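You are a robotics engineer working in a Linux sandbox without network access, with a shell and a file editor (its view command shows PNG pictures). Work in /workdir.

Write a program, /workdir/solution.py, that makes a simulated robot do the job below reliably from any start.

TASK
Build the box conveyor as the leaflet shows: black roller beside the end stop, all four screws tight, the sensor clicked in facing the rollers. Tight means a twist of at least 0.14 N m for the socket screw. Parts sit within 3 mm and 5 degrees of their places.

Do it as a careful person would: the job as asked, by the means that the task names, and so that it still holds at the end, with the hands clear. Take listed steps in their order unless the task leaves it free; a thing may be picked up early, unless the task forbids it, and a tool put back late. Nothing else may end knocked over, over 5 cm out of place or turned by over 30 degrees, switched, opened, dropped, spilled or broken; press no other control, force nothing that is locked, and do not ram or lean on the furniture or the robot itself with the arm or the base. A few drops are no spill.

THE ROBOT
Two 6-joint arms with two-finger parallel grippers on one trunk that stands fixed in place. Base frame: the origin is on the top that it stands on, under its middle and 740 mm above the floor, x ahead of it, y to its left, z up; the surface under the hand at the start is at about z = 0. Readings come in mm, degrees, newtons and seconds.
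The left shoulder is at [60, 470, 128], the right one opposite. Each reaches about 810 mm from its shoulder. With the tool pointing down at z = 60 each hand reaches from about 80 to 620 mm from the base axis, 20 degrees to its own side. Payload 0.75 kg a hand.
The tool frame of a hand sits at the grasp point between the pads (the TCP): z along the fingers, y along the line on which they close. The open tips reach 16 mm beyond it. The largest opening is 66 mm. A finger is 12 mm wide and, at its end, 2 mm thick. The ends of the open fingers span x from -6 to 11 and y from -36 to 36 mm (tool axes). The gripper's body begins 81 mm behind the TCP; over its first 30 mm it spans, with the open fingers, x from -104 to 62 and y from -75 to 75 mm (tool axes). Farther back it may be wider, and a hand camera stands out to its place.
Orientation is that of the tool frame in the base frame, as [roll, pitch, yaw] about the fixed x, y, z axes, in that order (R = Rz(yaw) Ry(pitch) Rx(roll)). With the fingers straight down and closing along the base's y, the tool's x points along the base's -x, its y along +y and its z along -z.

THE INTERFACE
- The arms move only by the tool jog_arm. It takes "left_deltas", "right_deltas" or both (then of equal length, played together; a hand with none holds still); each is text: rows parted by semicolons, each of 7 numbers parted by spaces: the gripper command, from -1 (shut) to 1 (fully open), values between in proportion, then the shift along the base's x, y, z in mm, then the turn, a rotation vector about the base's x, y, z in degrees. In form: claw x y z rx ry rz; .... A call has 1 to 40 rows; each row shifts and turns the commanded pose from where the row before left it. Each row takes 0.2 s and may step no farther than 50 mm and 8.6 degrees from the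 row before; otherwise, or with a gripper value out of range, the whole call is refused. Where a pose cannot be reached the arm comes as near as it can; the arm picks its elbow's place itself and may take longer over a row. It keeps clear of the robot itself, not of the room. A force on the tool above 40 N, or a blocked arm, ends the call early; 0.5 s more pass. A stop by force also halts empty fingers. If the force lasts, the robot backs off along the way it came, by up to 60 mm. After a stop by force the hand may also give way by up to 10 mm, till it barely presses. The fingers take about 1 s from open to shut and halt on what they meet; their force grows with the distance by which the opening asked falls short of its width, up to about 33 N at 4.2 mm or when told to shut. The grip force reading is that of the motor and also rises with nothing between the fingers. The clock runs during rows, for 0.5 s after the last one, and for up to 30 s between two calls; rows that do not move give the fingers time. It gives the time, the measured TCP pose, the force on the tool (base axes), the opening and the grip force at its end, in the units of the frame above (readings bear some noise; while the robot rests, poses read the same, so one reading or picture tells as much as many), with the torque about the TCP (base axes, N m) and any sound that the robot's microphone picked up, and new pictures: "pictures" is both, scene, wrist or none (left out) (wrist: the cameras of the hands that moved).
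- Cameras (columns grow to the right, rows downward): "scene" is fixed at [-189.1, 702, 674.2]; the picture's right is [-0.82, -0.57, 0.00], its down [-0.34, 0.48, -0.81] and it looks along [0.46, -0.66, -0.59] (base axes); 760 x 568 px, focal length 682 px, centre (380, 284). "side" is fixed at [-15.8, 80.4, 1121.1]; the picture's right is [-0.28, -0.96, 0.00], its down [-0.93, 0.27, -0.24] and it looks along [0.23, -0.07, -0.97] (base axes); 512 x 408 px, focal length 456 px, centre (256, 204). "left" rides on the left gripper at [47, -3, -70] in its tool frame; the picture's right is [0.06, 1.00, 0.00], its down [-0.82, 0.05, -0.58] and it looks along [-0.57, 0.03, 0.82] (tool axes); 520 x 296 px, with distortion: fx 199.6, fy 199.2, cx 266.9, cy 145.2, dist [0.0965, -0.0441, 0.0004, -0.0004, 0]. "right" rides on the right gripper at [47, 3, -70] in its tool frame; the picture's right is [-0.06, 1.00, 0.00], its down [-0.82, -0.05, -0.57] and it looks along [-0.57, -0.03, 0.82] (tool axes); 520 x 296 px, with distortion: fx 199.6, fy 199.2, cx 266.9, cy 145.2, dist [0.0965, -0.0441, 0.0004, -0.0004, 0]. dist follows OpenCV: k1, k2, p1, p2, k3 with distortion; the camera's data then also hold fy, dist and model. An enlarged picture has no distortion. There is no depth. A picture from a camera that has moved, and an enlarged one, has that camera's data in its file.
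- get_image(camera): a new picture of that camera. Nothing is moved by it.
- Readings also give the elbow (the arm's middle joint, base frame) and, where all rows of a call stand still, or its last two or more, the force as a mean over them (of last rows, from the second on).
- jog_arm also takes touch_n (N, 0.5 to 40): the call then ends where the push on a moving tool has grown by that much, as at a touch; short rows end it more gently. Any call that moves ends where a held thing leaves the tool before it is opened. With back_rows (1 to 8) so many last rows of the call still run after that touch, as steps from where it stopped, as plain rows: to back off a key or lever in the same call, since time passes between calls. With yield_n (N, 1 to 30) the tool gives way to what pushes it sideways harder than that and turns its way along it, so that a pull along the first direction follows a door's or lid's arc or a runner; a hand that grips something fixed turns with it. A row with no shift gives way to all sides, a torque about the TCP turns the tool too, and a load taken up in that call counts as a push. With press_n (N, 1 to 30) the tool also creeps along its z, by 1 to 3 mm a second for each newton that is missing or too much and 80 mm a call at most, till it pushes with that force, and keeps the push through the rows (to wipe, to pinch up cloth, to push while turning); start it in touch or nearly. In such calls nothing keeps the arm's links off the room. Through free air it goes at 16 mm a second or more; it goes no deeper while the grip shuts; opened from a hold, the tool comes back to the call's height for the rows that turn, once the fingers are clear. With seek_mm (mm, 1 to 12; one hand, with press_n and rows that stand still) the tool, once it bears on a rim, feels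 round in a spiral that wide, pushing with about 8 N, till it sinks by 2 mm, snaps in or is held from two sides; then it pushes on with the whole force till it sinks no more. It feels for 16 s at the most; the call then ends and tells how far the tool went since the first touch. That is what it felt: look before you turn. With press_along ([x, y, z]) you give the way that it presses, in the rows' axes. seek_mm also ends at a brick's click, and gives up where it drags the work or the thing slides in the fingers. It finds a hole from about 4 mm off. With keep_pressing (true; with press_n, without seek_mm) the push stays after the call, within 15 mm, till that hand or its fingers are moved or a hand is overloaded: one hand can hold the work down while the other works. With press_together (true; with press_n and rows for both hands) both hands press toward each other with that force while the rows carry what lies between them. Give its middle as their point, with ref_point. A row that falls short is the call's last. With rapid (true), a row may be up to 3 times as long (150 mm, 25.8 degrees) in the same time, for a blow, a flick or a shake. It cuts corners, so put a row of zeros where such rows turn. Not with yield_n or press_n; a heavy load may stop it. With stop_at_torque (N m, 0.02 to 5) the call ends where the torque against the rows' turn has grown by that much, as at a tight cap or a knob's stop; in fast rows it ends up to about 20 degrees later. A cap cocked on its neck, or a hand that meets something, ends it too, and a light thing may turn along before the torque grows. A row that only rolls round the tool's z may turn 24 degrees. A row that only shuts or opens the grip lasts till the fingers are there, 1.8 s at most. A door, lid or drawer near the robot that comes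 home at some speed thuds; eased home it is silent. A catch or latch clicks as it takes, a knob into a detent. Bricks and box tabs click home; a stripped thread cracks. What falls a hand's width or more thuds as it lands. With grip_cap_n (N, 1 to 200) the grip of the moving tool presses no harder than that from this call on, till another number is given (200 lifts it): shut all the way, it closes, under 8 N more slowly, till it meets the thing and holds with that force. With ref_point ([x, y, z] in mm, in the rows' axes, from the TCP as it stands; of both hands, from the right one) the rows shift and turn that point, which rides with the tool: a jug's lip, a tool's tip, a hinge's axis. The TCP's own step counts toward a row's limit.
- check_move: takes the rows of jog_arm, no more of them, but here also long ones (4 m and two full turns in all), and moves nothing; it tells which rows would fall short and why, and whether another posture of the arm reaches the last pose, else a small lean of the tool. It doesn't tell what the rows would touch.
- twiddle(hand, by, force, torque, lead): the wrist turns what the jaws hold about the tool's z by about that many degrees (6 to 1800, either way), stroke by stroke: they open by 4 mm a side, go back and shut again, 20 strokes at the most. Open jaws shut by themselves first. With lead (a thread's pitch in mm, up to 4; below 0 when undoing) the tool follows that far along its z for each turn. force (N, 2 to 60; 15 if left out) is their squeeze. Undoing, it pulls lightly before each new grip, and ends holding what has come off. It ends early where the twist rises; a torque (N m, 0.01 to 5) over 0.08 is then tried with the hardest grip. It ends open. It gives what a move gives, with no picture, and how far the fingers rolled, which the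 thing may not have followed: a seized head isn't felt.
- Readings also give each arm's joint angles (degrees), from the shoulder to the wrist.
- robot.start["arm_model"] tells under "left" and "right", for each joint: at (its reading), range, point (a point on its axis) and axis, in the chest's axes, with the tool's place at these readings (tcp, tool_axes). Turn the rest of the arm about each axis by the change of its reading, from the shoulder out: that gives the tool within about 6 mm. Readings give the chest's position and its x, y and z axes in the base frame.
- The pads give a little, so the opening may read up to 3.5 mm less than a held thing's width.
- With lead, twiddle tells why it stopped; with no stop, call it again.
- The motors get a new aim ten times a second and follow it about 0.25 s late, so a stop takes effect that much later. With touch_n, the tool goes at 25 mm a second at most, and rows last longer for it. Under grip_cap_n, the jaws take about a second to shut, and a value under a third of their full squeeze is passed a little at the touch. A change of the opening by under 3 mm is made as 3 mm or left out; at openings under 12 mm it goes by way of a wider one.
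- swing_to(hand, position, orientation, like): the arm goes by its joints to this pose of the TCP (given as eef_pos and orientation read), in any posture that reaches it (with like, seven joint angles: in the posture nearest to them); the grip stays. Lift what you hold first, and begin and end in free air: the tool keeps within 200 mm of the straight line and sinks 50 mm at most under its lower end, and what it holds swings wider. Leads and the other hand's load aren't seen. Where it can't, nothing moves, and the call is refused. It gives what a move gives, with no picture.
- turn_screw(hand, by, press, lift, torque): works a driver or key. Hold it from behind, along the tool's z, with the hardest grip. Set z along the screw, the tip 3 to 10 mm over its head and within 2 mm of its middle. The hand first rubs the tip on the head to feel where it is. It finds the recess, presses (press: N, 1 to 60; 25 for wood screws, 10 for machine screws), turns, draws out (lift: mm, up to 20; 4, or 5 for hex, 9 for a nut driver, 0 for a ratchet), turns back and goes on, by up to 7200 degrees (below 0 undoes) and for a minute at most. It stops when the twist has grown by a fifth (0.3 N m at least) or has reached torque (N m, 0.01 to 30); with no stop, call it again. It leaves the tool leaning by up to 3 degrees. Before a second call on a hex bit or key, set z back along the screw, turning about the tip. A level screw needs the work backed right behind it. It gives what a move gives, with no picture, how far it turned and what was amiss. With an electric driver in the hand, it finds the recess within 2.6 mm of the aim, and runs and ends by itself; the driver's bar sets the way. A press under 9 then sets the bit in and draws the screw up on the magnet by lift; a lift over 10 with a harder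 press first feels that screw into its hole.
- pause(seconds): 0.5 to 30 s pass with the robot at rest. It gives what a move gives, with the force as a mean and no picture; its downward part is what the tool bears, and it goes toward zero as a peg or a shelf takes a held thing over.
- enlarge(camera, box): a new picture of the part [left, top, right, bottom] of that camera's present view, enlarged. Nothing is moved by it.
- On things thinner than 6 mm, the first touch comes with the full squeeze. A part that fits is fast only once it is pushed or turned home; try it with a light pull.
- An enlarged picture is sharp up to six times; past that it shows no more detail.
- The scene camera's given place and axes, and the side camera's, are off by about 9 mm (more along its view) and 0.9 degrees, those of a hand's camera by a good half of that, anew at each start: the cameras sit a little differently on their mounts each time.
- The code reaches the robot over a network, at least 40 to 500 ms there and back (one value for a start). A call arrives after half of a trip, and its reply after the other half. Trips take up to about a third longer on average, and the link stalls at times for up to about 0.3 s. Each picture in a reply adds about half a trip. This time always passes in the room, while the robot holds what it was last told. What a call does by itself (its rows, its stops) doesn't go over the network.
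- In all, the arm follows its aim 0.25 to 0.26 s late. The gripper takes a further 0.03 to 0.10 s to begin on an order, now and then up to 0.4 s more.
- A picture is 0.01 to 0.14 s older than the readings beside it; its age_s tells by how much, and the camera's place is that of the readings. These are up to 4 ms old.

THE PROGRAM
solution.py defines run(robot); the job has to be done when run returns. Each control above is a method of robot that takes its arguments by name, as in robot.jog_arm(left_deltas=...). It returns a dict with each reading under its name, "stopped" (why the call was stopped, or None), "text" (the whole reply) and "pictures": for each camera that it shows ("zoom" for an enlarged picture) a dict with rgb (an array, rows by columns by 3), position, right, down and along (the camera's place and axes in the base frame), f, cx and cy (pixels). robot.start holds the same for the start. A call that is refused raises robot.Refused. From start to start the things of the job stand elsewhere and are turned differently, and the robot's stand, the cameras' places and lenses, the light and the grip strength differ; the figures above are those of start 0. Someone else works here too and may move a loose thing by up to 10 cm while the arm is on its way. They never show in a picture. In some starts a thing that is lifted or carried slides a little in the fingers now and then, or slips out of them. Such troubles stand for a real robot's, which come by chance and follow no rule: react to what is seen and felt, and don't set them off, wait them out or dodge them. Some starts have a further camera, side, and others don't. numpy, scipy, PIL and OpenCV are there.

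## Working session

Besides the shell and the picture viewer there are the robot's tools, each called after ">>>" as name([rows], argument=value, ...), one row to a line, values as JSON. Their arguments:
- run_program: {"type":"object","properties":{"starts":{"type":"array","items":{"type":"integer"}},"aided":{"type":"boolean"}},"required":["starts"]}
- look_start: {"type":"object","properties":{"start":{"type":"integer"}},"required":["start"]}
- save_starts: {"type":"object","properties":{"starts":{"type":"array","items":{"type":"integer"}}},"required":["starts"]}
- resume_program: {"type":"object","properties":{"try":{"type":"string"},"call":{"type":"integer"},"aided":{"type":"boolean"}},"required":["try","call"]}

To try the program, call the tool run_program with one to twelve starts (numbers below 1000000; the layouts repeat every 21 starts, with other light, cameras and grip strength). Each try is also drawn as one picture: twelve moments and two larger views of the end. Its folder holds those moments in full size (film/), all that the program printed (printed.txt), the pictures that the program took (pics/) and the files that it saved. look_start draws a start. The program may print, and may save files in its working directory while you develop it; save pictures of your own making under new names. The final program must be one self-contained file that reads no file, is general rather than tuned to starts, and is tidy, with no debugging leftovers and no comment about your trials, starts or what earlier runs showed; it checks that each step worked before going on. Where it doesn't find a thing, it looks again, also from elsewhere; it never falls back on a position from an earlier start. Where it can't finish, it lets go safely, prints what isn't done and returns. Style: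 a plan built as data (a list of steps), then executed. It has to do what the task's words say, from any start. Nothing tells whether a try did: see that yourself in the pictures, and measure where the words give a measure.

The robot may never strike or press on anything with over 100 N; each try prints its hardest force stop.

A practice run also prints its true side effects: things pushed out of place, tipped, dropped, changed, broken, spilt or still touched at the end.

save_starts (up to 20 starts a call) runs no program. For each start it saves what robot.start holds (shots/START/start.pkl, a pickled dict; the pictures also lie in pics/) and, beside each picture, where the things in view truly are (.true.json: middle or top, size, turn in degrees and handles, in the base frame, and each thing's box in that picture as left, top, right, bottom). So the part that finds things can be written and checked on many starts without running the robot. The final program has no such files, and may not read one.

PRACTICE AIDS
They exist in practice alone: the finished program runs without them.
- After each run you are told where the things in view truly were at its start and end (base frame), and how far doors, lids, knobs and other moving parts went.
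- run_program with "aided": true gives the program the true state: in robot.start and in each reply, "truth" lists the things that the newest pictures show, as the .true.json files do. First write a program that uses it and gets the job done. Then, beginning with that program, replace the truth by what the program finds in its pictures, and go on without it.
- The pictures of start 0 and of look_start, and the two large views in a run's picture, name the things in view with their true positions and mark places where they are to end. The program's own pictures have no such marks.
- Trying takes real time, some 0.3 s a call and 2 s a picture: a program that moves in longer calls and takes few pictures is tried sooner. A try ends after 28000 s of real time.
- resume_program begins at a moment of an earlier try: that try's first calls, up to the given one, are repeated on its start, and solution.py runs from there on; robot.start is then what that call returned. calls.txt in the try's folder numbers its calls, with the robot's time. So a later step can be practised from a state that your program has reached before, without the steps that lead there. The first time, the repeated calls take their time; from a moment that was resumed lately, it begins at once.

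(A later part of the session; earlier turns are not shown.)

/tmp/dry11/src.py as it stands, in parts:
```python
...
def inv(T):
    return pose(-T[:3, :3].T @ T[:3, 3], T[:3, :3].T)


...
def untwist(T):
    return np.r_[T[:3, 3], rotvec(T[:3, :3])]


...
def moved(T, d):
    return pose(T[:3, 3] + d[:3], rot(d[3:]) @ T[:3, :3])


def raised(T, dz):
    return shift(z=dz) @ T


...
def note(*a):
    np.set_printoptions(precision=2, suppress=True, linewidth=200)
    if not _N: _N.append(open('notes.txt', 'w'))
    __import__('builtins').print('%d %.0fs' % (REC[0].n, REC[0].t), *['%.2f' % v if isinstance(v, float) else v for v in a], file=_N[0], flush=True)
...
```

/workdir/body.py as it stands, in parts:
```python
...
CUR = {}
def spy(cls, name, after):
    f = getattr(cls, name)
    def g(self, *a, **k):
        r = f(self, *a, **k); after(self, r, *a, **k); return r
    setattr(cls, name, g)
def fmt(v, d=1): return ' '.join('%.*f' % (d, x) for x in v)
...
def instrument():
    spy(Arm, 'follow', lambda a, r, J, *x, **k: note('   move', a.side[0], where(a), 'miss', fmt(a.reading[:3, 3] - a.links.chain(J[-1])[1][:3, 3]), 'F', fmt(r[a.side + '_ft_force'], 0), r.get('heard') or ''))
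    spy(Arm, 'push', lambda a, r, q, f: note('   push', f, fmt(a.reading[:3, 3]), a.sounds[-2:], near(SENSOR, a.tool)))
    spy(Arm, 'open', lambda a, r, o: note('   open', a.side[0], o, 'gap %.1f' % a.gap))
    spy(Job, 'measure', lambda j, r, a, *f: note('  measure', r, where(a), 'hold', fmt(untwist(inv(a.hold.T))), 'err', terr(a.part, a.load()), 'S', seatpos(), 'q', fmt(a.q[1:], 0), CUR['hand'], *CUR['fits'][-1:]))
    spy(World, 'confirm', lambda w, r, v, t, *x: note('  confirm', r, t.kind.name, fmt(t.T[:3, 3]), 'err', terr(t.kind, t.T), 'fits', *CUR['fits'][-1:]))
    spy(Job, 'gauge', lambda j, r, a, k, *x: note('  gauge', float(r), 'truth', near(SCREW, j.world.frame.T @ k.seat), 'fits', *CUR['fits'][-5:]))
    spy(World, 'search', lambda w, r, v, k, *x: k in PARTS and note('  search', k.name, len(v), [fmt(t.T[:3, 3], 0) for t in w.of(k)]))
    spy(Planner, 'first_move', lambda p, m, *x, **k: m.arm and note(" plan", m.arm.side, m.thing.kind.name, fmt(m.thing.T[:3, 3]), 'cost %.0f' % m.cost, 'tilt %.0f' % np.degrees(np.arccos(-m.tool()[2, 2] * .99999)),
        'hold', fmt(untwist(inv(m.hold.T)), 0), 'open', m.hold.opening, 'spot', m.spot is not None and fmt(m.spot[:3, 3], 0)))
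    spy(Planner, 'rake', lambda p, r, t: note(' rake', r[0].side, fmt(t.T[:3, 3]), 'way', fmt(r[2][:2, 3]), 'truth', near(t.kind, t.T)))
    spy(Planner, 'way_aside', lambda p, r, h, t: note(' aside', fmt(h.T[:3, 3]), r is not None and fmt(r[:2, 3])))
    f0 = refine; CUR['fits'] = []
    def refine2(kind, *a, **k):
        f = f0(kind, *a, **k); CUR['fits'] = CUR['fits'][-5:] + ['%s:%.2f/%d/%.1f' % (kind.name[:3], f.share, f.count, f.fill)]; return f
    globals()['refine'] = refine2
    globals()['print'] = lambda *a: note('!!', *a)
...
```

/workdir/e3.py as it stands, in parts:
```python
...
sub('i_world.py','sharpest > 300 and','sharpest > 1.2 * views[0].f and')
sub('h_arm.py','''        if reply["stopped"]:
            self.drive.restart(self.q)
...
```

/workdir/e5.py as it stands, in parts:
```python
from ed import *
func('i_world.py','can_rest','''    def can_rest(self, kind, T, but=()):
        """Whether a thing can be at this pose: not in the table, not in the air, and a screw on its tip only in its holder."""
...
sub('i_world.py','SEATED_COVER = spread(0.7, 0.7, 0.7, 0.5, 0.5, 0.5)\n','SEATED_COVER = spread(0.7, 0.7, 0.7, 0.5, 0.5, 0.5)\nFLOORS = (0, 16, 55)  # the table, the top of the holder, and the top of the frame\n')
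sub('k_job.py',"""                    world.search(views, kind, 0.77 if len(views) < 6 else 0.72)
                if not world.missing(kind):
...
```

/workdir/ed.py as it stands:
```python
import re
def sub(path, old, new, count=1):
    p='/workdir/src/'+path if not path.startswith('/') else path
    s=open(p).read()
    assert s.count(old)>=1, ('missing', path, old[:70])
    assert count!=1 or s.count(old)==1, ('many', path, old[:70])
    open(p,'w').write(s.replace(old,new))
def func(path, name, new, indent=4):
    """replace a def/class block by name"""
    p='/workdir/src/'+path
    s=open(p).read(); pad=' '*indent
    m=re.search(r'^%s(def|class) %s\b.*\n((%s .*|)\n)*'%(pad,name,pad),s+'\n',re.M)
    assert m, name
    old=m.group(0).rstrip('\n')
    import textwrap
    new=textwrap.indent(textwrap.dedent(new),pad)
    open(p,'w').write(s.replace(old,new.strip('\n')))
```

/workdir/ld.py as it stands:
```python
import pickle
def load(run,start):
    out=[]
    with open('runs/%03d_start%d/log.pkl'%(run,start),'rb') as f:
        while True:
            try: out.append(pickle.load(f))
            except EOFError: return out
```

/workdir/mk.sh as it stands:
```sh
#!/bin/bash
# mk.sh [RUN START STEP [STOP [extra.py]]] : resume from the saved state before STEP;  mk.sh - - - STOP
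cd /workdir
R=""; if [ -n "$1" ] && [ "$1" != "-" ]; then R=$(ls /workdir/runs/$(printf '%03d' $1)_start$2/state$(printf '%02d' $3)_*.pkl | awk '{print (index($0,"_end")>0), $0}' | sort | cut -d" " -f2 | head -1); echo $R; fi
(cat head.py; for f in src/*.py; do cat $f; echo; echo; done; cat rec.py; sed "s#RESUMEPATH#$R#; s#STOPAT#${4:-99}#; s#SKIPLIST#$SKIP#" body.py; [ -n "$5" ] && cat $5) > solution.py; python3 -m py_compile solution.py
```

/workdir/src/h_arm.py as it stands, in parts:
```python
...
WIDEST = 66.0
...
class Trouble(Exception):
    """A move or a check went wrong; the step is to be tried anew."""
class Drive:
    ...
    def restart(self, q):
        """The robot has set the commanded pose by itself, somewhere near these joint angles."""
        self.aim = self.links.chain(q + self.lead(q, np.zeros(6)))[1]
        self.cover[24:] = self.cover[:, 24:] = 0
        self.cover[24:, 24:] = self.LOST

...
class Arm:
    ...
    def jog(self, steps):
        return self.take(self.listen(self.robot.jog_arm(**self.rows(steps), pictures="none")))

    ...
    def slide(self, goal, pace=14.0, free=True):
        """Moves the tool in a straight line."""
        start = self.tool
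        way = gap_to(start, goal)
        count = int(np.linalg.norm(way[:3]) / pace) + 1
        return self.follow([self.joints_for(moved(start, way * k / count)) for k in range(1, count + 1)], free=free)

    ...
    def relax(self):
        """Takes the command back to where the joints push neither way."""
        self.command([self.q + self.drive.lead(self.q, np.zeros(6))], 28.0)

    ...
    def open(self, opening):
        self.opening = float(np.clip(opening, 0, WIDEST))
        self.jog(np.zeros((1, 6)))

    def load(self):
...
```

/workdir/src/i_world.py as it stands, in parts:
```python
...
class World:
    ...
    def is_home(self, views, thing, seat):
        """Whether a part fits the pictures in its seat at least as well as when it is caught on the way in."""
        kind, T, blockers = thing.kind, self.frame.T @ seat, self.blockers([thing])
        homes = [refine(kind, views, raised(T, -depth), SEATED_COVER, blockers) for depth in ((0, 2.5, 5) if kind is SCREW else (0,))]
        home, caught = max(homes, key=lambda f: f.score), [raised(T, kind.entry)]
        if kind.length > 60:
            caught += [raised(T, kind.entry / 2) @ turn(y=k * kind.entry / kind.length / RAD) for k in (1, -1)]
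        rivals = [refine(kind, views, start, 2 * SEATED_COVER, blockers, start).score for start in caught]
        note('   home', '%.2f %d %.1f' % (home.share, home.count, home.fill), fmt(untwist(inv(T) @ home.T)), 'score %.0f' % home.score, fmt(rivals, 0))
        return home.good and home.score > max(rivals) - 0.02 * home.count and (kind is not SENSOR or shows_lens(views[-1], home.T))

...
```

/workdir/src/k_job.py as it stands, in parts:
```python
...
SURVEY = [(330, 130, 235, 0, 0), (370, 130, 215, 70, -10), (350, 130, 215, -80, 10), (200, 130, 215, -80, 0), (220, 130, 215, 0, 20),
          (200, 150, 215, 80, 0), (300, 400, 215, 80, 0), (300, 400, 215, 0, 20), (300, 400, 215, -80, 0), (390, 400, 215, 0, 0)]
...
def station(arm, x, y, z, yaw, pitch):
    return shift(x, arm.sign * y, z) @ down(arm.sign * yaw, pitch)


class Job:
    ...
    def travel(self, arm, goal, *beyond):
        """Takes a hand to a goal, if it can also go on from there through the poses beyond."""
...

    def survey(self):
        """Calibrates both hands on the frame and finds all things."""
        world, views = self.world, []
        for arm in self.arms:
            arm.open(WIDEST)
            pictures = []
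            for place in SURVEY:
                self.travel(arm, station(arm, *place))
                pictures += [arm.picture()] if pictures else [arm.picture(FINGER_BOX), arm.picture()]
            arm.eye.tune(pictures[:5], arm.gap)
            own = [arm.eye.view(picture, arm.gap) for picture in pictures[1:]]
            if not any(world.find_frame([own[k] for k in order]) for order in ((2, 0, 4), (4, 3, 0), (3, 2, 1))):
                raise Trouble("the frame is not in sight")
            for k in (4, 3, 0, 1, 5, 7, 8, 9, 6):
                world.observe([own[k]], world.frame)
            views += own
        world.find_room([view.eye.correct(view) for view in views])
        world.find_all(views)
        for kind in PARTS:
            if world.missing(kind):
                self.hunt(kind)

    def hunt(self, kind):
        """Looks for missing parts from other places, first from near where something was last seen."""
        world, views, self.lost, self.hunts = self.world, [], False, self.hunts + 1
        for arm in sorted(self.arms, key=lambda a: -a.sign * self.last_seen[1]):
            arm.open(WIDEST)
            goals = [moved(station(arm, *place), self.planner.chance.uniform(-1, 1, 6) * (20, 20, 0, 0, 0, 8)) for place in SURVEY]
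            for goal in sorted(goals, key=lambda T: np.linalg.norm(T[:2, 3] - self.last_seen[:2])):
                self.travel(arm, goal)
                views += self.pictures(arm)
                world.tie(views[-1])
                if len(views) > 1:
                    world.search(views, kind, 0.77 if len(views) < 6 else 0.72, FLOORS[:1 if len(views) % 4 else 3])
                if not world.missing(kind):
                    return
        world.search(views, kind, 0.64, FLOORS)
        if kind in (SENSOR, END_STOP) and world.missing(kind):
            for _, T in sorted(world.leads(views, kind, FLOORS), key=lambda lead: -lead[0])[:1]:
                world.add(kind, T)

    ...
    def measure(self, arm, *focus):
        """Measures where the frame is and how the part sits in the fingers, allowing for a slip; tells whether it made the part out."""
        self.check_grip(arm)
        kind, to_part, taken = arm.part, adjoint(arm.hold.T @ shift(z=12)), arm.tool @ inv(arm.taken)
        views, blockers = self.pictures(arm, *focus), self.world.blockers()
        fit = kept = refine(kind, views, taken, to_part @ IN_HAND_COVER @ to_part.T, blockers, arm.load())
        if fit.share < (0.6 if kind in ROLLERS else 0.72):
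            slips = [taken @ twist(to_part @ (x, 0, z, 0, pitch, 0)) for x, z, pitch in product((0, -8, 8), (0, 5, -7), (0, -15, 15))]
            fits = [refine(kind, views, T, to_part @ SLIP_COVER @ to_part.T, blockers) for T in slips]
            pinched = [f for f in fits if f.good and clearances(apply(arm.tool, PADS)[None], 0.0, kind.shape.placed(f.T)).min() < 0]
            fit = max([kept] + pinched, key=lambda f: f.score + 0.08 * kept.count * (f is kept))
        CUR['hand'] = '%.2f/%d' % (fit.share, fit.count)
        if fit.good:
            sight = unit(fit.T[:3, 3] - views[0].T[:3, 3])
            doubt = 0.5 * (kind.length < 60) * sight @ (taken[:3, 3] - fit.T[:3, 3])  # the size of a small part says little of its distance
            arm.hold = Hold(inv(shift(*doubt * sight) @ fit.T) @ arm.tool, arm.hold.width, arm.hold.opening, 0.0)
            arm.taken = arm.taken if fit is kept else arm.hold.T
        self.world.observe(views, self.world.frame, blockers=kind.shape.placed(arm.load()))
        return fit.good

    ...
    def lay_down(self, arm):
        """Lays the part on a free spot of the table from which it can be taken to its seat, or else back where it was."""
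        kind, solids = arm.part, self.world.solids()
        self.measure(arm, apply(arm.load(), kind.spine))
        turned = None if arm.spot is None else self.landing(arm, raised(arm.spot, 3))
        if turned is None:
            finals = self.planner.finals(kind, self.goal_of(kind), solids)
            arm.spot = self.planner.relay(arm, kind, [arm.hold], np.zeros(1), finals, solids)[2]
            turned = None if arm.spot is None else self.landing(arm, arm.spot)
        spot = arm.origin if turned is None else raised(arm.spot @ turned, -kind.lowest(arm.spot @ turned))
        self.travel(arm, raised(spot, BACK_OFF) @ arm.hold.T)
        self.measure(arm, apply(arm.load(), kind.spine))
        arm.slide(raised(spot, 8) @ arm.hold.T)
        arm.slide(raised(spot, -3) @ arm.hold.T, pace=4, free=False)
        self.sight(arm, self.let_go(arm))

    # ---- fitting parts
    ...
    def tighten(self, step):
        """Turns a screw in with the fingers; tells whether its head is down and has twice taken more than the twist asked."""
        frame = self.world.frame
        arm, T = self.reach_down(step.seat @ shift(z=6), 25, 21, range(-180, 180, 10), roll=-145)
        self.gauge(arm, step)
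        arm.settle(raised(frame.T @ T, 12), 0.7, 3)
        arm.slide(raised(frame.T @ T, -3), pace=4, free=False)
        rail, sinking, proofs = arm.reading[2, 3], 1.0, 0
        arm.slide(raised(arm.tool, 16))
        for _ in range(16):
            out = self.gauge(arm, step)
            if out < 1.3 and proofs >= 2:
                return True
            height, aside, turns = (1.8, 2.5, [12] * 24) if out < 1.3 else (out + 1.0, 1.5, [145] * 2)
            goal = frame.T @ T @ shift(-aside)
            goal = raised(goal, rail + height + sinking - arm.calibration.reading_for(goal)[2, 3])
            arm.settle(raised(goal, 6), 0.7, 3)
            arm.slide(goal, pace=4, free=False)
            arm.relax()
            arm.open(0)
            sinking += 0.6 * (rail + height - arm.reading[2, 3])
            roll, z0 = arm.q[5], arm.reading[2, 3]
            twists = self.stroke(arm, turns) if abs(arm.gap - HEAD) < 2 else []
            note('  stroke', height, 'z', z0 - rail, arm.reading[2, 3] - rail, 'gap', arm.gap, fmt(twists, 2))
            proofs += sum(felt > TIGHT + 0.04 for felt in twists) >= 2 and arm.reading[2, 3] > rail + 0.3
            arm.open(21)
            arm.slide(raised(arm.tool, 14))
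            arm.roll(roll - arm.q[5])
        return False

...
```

```bash
cd /workdir && awk '$1>=985 && $1<=1025' runs/037_start28/notes.txt | cut -c1-190; python3 - <<'EOF'
from ld import load
L=load(37,28)
for i in (1005,1006,1007,1008): print(i,L[i][0],L[i][1],L[i][2]['text'][:420])
EOF
```

```text
987 1368s   gauge -1.24 truth [234.0, -140.0, 58.0, 0] fits fra:0.76/403/1.0 scr:0.86/69/1.0 scr:0.86/70/1.0 scr:0.55/101/1.0 scr:0.56/102/1.0
987 1368s STEP 17 set screw 4
987 1368s  plan right screw 332.3 -482.0 5.7 cost 9 tilt 0 hold 12 0 13 -0 -99 -0 open 28 spot 301 -384 6
988 1372s    open r 28 gap 28.1
990 1388s    move r tool 335.3 -494.1 64.0 miss -2.4 -1.6 0.8 F 1 1 6 
992 1388s   confirm True screw 331.9 -480.3 5.7 err 8.9 2.7 0.7 fits scr:0.82/116/0.9
993 1390s    move r tool 337.1 -491.9 40.9 miss -0.5 -1.1 0.1 F 2 -1 7 
995 1390s   confirm True screw 331.8 -480.4 5.7 err 8.8 2.6 0.7 fits scr:0.85/123/1.0
996 1392s    move r tool 337.8 -491.5 25.7 miss 0.4 -0.6 -0.6 F 2 -1 7 
997 1393s    move r tool 337.9 -490.6 18.7 miss 0.4 0.2 0.4 F -0 -1 12 
998 1394s    open r 0 gap 11.9
999 1396s    move r tool 339.1 -488.0 64.3 miss -0.8 1.8 0.5 F 0 -1 -10 
1001 1396s   measure True tool 339.1 -488.0 64.3 hold 11.8 -0.6 13.3 -0.1 -98.3 -0.1 err 9.0 2.3 -0.0 S 239.1 112.9 q 6 119 -2 57 60 0.85/83 fra:0.00/0/1.0
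1002 1400s    move r tool 308.9 -392.6 64.6 miss 0.4 0.8 0.4 F 12 4 -5 
1004 1400s   measure True tool 308.9 -392.6 64.6 hold 11.8 -0.7 13.2 -0.2 -98.1 -0.2 err 8.6 1.4 -0.8 S 239.1 112.9 q 2 122 -4 58 75 0.85/84 fra:0.00/0/1.0
1005 1402s    move r tool 308.3 -393.6 28.0 miss -0.2 -0.4 0.9 F 2 -0 7 
1006 1404s    move r tool 307.4 -393.6 18.1 miss -1.1 -0.3 2.0 F 0 0 19 
1007 1405s    open r 28 gap 26.6
1008 1406s    move r tool 300.3 -398.7 47.1 miss -2.1 -1.4 6.3 F 1 1 -10 
1009 1407s    move r tool 300.5 -398.3 69.8 miss -0.0 -0.2 0.2 F 2 0 -10 
1011 1407s   confirm True screw 299.2 -384.9 5.6 err 9.2 2.1 0.6 fits scr:0.82/114/0.9
1011 1407s  plan right screw 299.2 -384.9 5.6 cost 8 tilt 41 hold 8 0 21 -0 -140 -0 open 28 spot False
1012 1410s    open r 28 gap 27.7
1013 1413s    move r tool 327.4 -426.2 49.0 miss -0.7 -1.1 -0.5 F 2 -0 4 
1015 1413s   confirm True screw 298.1 -382.1 5.7 err 8.1 4.9 0.7 fits scr:0.84/133/0.9
1016 1416s    move r tool 318.8 -410.5 32.5 miss 0.6 -0.3 -0.3 F 1 -1 6 
1018 1416s   confirm True screw 298.1 -382.4 5.7 err 8.1 4.6 0.7 fits scr:0.83/137/0.7
1019 1418s    move r tool 312.5 -403.0 22.5 miss -0.3 -0.2 0.7 F 2 -1 6 
1020 1419s    move r tool 309.7 -399.3 17.0 miss 0.1 -0.8 1.2 F 4 -4 11 
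1021 1420s    move r tool 310.0 -399.3 16.9 miss 0.4 -0.8 1.1 F -12 -2 11 
1022 1422s    open r 0 gap 11.5
1023 1424s    move r tool 311.3 -397.4 60.8 miss -1.3 0.3 -1.5 F 0 0 -9 
1024 1431s    move r seat 1.4 2.9 37.2 ends 0.1 -0.0 -0.0 miss 2.7 -1.4 1.1 F 1 1 5 
1005 jog_arm {'right_deltas': '-1.0000 0.2593 -0.6859 -5.4857 -0.4181 0.9284 -0.0481;-1.0000 -0.2696 -0.3941 -13.8391 -0.0647 0.2038 0.1902;-1.0000 -0.3551 -0.2182 -12.4847 0.0299 -0.0643 -0.4069;-1.0000 -0.3606 -0.2096 -12.4819 0.0434 -0.0266 0.1160', 'pictures': 'none'} t: 1402.2
left_eef_pos: [290.9, 409.8, 230.7]
left_orientation: [-179.2, -1.7, -176.8]
left_ft_force: [0.0, 0.1, 0.5]
left_wrist_torque: [0.0, 0.0, -0.03]
left_finger_gap: 20.5
left_grip_force: 0.0
left_joint angles: [13.5, -21.9, 0.0, 111.5, 1.3, 91.8, 16.7]
left_elbow: [4.8, 482.9, 429.1]
right_eef_pos: [300.6, -401.4, 26.1]
right_orientation: [-176.7, 2.4, 125.7]
right_ft_force: [2.2, -0.1, 6.7]
right_wrist_torque
1006 jog_arm {'right_deltas': '-1.0000 -0.4662 0.0115 -3.6353 0.0170 0.0980 0.0390;-1.0000 -0.3321 1.3219 -3.9473 0.0097 -0.0872 0.4652;-1.0000 -0.0415 0.1973 -3.9628 0.0842 -0.0618 0.0576', 'pictures': 'none'} t: 1403.6
left_eef_pos: [290.9, 409.8, 230.7]
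left_orientation: [-179.2, -1.7, -176.8]
left_ft_force: [0.4, -0.7, 0.1]
left_wrist_torque: [0.03, 0.0, 0.02]
left_finger_gap: 20.5
left_grip_force: 0.1
left_joint angles: [13.5, -21.9, 0.0, 111.5, 1.3, 91.8, 16.7]
left_elbow: [4.8, 482.9, 429.1]
right_eef_pos: [299.6, -401.3, 16.2]
right_orientation: [-176.8, 2.4, 125.9]
right_ft_force: [0.4, 0.0, 19.4]
right_wrist_torqu
1007 jog_arm {'right_deltas': '-0.1515 0.0000 0.0000 0.0000 0.0000 0.0000 0.0000', 'pictures': 'none'} t: 1404.7
left_eef_pos: [290.9, 409.8, 230.7]
left_orientation: [-179.2, -1.7, -176.8]
left_ft_force: [0.1, -0.6, 0.7]
left_mean force: [0.35, 0.38, 0.23]
left_wrist_torque: [0.0, -0.01, -0.03]
left_finger_gap: 20.5
left_grip_force: 0.0
left_joint angles: [13.5, -21.9, 0.0, 111.5, 1.3, 91.8, 16.7]
left_elbow: [4.8, 482.9, 429.1]
right_eef_pos: [294.6, -405.6, 16.7]
right_orientation: [-175.7, 2.3, 127.0]
right_ft_for
1008 jog_arm {'right_deltas': '-0.1515 0.0903 -1.3386 9.7635 0.1394 -0.5022 0.8471;-0.1515 -0.1887 -0.2102 13.7651 -0.0010 -0.1351 0.1572;-0.1515 -0.0585 0.1766 11.3909 -0.0278 -0.0315 -0.1653', 'pictures': 'none'} t: 1406.1
left_eef_pos: [290.9, 409.8, 230.7]
left_orientation: [-179.2, -1.7, -176.8]
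left_ft_force: [0.4, 0.0, -0.3]
left_wrist_torque: [0.01, -0.01, 0.02]
left_finger_gap: 20.5
left_grip_force: 0.1
left_joint angles: [13.5, -21.9, 0.0, 111.5, 1.3, 91.8, 16.6]
left_elbow: [4.8, 482.9, 429.1]
right_eef_pos: [292.9, -406.5, 45.5]
right_orientation: [-175.4, 2.3, 127.6]
right_ft_force: [0.6, 1.2, -9.7]
right_wrist_tor
```

```bash
cd /workdir && for f in $(grep -l "left the tool\|not in the fingers" runs/*/notes.txt); do echo "== $f"; grep -B2 "left the tool\|not in the fingers" $f | cut -c1-130; done 2>/dev/null | head -120
```

```text
== runs/016_start10/notes.txt
57 146s    move l tool 184.3 228.5 23.3 gap 42.9 F -1 -2 8 
58 147s    open l 0 gap 26.6
59 150s !! seat steel roller 1: the left arm was stopped: stopped in row 6 (left hand): the held thing left the tool; the commande
== runs/017_start12/notes.txt
272 464s    move l tool 441.3 281.1 31.3 miss 0.1 0.3 0.1 F 3 -2 6 
273 465s    open l 0 gap 26.7
274 467s !! seat the black roller: the left arm was stopped: stopped in row 6 (left hand): the held thing left the tool; the comma
--
  File "solution.py", line 956, in command
    raise Trouble(f"the {self.side} arm was stopped: {reply['stopped']}")
<run_path>.Trouble: the right arm was stopped: stopped in row 4 (right hand): the held thing left the tool; the commanded pose is 
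== runs/018_start10/notes.txt
127 763s roll q6 -0.9 tool 369.7 -92.5 82.5 gap 11.5 tz -0.137 F 2 3 -1 screw 58.00 -153.00 0 
128 765s roll q6 29.0 tool 366.9 -91.8 82.7 gap 10.7 tz -0.092 F 2 6 -6 screw 58.00 -153.00 0 
129 766s stopped in row 3 (right hand): the held thing left the tool; the commanded pose is now the measured one
--
145 789s roll q6 -2.0 tool 367.6 -96.9 80.6 gap 6.3 tz -0.426 F -9 -9 16 screw 58.00 -169.00 0 
146 791s roll q6 29.2 tool 363.2 -94.9 80.7 gap 1.1 tz -0.102 F -8 -4 19 screw 58.00 -170.00 0 
147 792s stopped in row 3 (right hand): the held thing left the tool; the commanded pose is now the measured one
--
166 821s roll q6 -51.1 tool 371.6 -89.9 80.6 gap 11.5 tz -0.129 F 0 -0 5 screw 58.00 -170.00 0 
167 823s roll q6 48.6 tool 362.6 -91.2 80.8 gap 5.2 tz -0.164 F -1 4 17 screw 58.00 -173.00 0 
168 825s stopped in row 3 (right hand): the held thing left the tool; the commanded pose is now the measured one
--
176 835s    move r tool 364.3 -87.1 83.8 miss -6.3 3.1 3.1 F 2 -6 1 
177 837s    open r 0 gap 11.5
178 839s stopped in row 5 (right hand): the held thing left the tool; the commanded pose is now the measured one
--
199 871s roll q6 -50.8 tool 371.6 -89.7 81.4 gap 11.5 tz -0.053 F 11 13 -0 screw 58.00 -173.00 0 
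200 873s roll q6 49.3 tool 361.9 -91.1 81.7 gap 4.8 tz -0.220 F -2 3 -0 screw 58.00 -173.00 0 
201 875s stopped in row 3 (right hand): the held thing left the tool; the commanded pose is now the measured one
--
209 886s    move r tool 363.5 -87.5 84.6 miss -7.0 2.7 4.2 F -4 -12 -3 
210 887s    open r 0 gap 11.1
211 889s stopped in row 5 (right hand): the held thing left the tool; the commanded pose is now the measured one
--
256 953s roll q6 -51.1 tool 370.8 -86.8 81.3 gap 11.5 tz -0.149 F 13 18 -0 screw 58.00 -173.00 0 
257 955s roll q6 49.1 tool 366.6 -90.7 81.5 gap 11.1 tz -0.106 F 10 17 1 screw 58.00 -173.00 0 
258 956s stopped in row 3 (right hand): the held thing left the tool; the commanded pose is now the measured one
== runs/019_start10/notes.txt
86 771s    move r tool 371.5 -89.8 83.4 miss 0.7 0.5 1.3 F -1 -0 -7 
87 773s    open r 0 gap 11.8
88 783s stopped in row 36 (right hand): the held thing left the tool; the commanded pose is now the measured one
--
108 826s    move r tool 370.2 -89.2 87.5 miss -0.7 1.1 0.9 F 2 1 6 
109 827s    open r 0 gap 11.8
110 830s stopped in row 13 (right hand): the held thing left the tool; the commanded pose is now the measured one
== runs/020_start10/notes.txt
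184 924s    move r tool 371.0 -90.6 82.0 miss 0.1 -0.4 1.4 F -2 -1 -8 
185 925s    open r 0 gap 11.8
188 934s stopped in row 10 (right hand): the held thing left the tool
--
208 965s    move r tool 371.0 -90.5 80.3 miss 0.1 -0.3 -0.4 F 6 6 -4 
209 966s    open r 0 gap 11.8
212 975s stopped in row 10 (right hand): the held thing left the tool
--
278 1081s    move r tool 370.1 -91.3 80.3 miss -0.8 -1.1 -1.7 F 3 5 8 
279 1082s    open r 0 gap 11.8
282 1090s stopped in row 6 (right hand): the held thing left the tool;
--
354 1214s    move r tool 370.6 -89.7 82.6 miss -0.3 0.5 1.9 F 1 2 -7 
355 1215s    open r 0 gap 10.4
356 1219s stopped in row 11 (right hand): the held thing left the tool
== runs/026_start1/notes.txt
370 530s    move l tool 440.4 0.3 38.0 miss -0.6 -0.4 1.4 F 18 -21 -3 
371 532s    open l 0 gap 25.7
372 534s !! seat rail 2: the left arm was stopped: stopped in row 6 (left hand): the held thing left the tool; the commanded pose 
--
722 1017s    move l tool 373.1 108.5 82.3 miss 0.6 0.3 -1.4 F 3 -3 7 
724 1019s    open l 0 gap 12.0
728 1024s !! tighten screw 2: the left arm was stopped: stopped in row 2 (left hand): the held thing left the tool; the commanded 
--
745 1044s    move l tool 372.3 108.2 80.9 miss -0.2 0.0 -1.7 F -1 2 2 
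747 1046s    open l 0 gap 11.7
751 1051s !! tighten screw 2: the left arm was stopped: stopped in row 2 (left hand): the held thing left the tool; the commanded 
--
768 1070s    move l tool 371.9 108.1 79.8 miss -0.6 -0.0 -2.7 F 2 -1 6 
770 1072s    open l 0 gap 11.4
775 1078s !! tighten screw 2: the left arm was stopped: stopped in row 1 (left hand): the held thing left the tool; the commanded 
--
792 1098s    move l tool 371.6 107.5 81.6 miss -0.9 -0.7 -0.8 F 3 -2 6 
794 1100s    open l 0 gap 11.4
796 1102s !! tighten screw 2: the left arm was stopped: stopped in row 2 (left hand): the held thing left the tool; the commanded 
--
813 1121s    move l tool 373.1 108.2 82.1 miss 0.5 0.1 -0.6 F 3 -3 6 
815 1123s    open l 0 gap 10.7
817 1125s !! tighten screw 2: the left arm was stopped: stopped in row 1 (left hand): the held thing left the tool; the commanded 
--
834 1142s    move l tool 372.6 108.6 83.2 miss 0.0 0.5 0.7 F 3 -3 7 
836 1144s    open l 0 gap 10.5
839 1148s !! tighten screw 2: the left arm was stopped: stopped in row 2 (left hand): the held thing left the tool; the commanded 
--
856 1168s    move l tool 372.2 107.5 80.9 miss -0.5 -0.6 -1.8 F 2 -5 5 
858 1169s    open l 0 gap 11.4
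863 1175s !! tighten screw 2: the left arm was stopped: stopped in row 1 (left hand): the held thing left the tool; the commanded 
--
880 1194s    move l tool 373.5 108.9 81.7 miss 0.9 0.8 -0.8 F 3 -3 7 
882 1196s    open l 0 gap 11.4
886 1201s !! tighten screw 2: the left arm was stopped: stopped in row 2 (left hand): the held thing left the tool; the commanded 
== runs/026_start7/notes.txt
56 139s    move l tool 357.4 474.6 20.0 miss 0.2 -0.4 -1.1 F 3 -3 7 
57 140s    open l 0 gap 26.8
58 143s !! seat steel roller 1: the left arm was stopped: stopped in row 6 (left hand): the held thing left the tool; the commande
--
552 811s    move r tool 375.3 -135.9 82.9 miss -1.2 0.9 -1.2 F -0 -0 4 
554 813s    open r 0 gap 12.2
562 824s !! tighten screw 1: the right arm was stopped: stopped in row 3 (right hand): the held thing left the tool; the commanded
--
614 885s    move r tool 376.2 -137.7 81.3 miss -0.4 -0.8 -2.4 F -6 -8 1 
616 887s    open r 0 gap 12.2
625 900s !! tighten screw 1: the right arm was stopped: stopped in row 3 (right hand): the held thing left the tool; the commanded
--
675 959s    move r tool 376.5 -138.1 84.3 miss -0.1 -1.2 0.8 F 13 14 -2 
677 961s    open r 0 gap 12.2
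685 972s !! tighten screw 1: the right arm was stopped: stopped in row 1 (right hand): the held thing left the tool; the commanded
--
715 1007s    move r tool 374.8 -135.9 83.4 miss -1.7 0.9 -1.0 F 0 -0 4 
717 1009s    open r 0 gap 12.2
725 1021s !! tighten screw 1: the right arm was stopped: stopped in row 3 (right hand): the held thing left the tool; the commande
```

```bash
cd /workdir && cat > /tmp/e1.py <<'EOF'
from ed import *
sub('h_arm.py', """        self.jog(np.zeros((1, 6)))
""", """        if self.jog(np.zeros((1, 6)))["stopped"]:
            self.drive.restart(self.q)
""")
sub('k_job.py', """        arm.slide(raised(spot, -3) @ arm.hold.T, pace=4, free=False)
""", """        arm.slide(raised(spot, -3) @ arm.hold.T, pace=4, free=False)
        arm.relax()
""")
sub('k_job.py', """    def survey(self):
        \"\"\"Calibrates both hands on the frame and finds all things.\"\"\"
        world, views = self.world, []
        for arm in self.arms:
            arm.open(WIDEST)
            pictures = []
            for place in SURVEY:
                self.travel(arm, station(arm, *place))
""", """    def outlooks(self, arm):
        \"\"\"Poses for looking about; for a second look they differ a little.\"\"\"
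        sway = np.array([20, 20, 0, 0, 0, 8]) * (self.hunts > 0)
        return [moved(station(arm, *place), self.planner.chance.uniform(-sway, sway)) for place in SURVEY]

    def survey(self):
        \"\"\"Calibrates both hands on the frame and finds all things.\"\"\"
        world, views = self.world, []
        for arm in self.arms:
            arm.open(WIDEST)
            pictures = []
            for goal in self.outlooks(arm):
                self.travel(arm, goal)
""")
sub('k_job.py', """                raise Trouble("the frame is not in sight")
""", """                self.hunts += 1
                raise Trouble("the frame is not in sight")
""")
sub('k_job.py', """            goals = [moved(station(arm, *place), self.planner.chance.uniform(-1, 1, 6) * (20, 20, 0, 0, 0, 8)) for place in SURVEY]
            for goal in sorted(goals, key""", """            for goal in sorted(self.outlooks(arm), key""")
sub('k_job.py', """        CUR['hand'] = '%.2f/%d' % (fit.share, fit.count)
""", "")
sub('k_job.py', """            roll, z0 = arm.q[5], arm.reading[2, 3]
""", """            roll = arm.q[5]
""")
sub('k_job.py', """            note('  stroke', height, 'z', z0 - rail, arm.reading[2, 3] - rail, 'gap', arm.gap, fmt(twists, 2))
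""", "")
sub('i_world.py', """        note('   home', '%.2f %d %.1f' % (home.share, home.count, home.fill), fmt(untwist(inv(T) @ home.T)), 'score %.0f' % home.score, fmt(rivals, 0))
""", "")
s=open('body.py').read()
s=s.replace("CUR['hand'], *CUR['fits'][-1:]","*CUR['fits'][-2:]")
s=s.replace("    f0 = refine;","""    spy(Job, 'stroke', lambda j, r, a, t: note('  stroke', len(t), 'z', a.reading[2, 3], 'gap', a.gap, fmt(r, 2)))
    spy(World, 'is_home', lambda w, r, *a: note('  home', r, *CUR['fits'][-5:]))
    spy(Eye, 'tune', lambda e, r, *a: note('  tune', float(r), fmt(e.gains, 2)))
    f0 = refine;""")
open('body.py','w').write(s)
EOF
PYTHONPATH=. python3 /tmp/e1.py; grep -n "note(\|CUR\|fmt(" src/*.py; ./mk.sh
```

```text
(no output)
```

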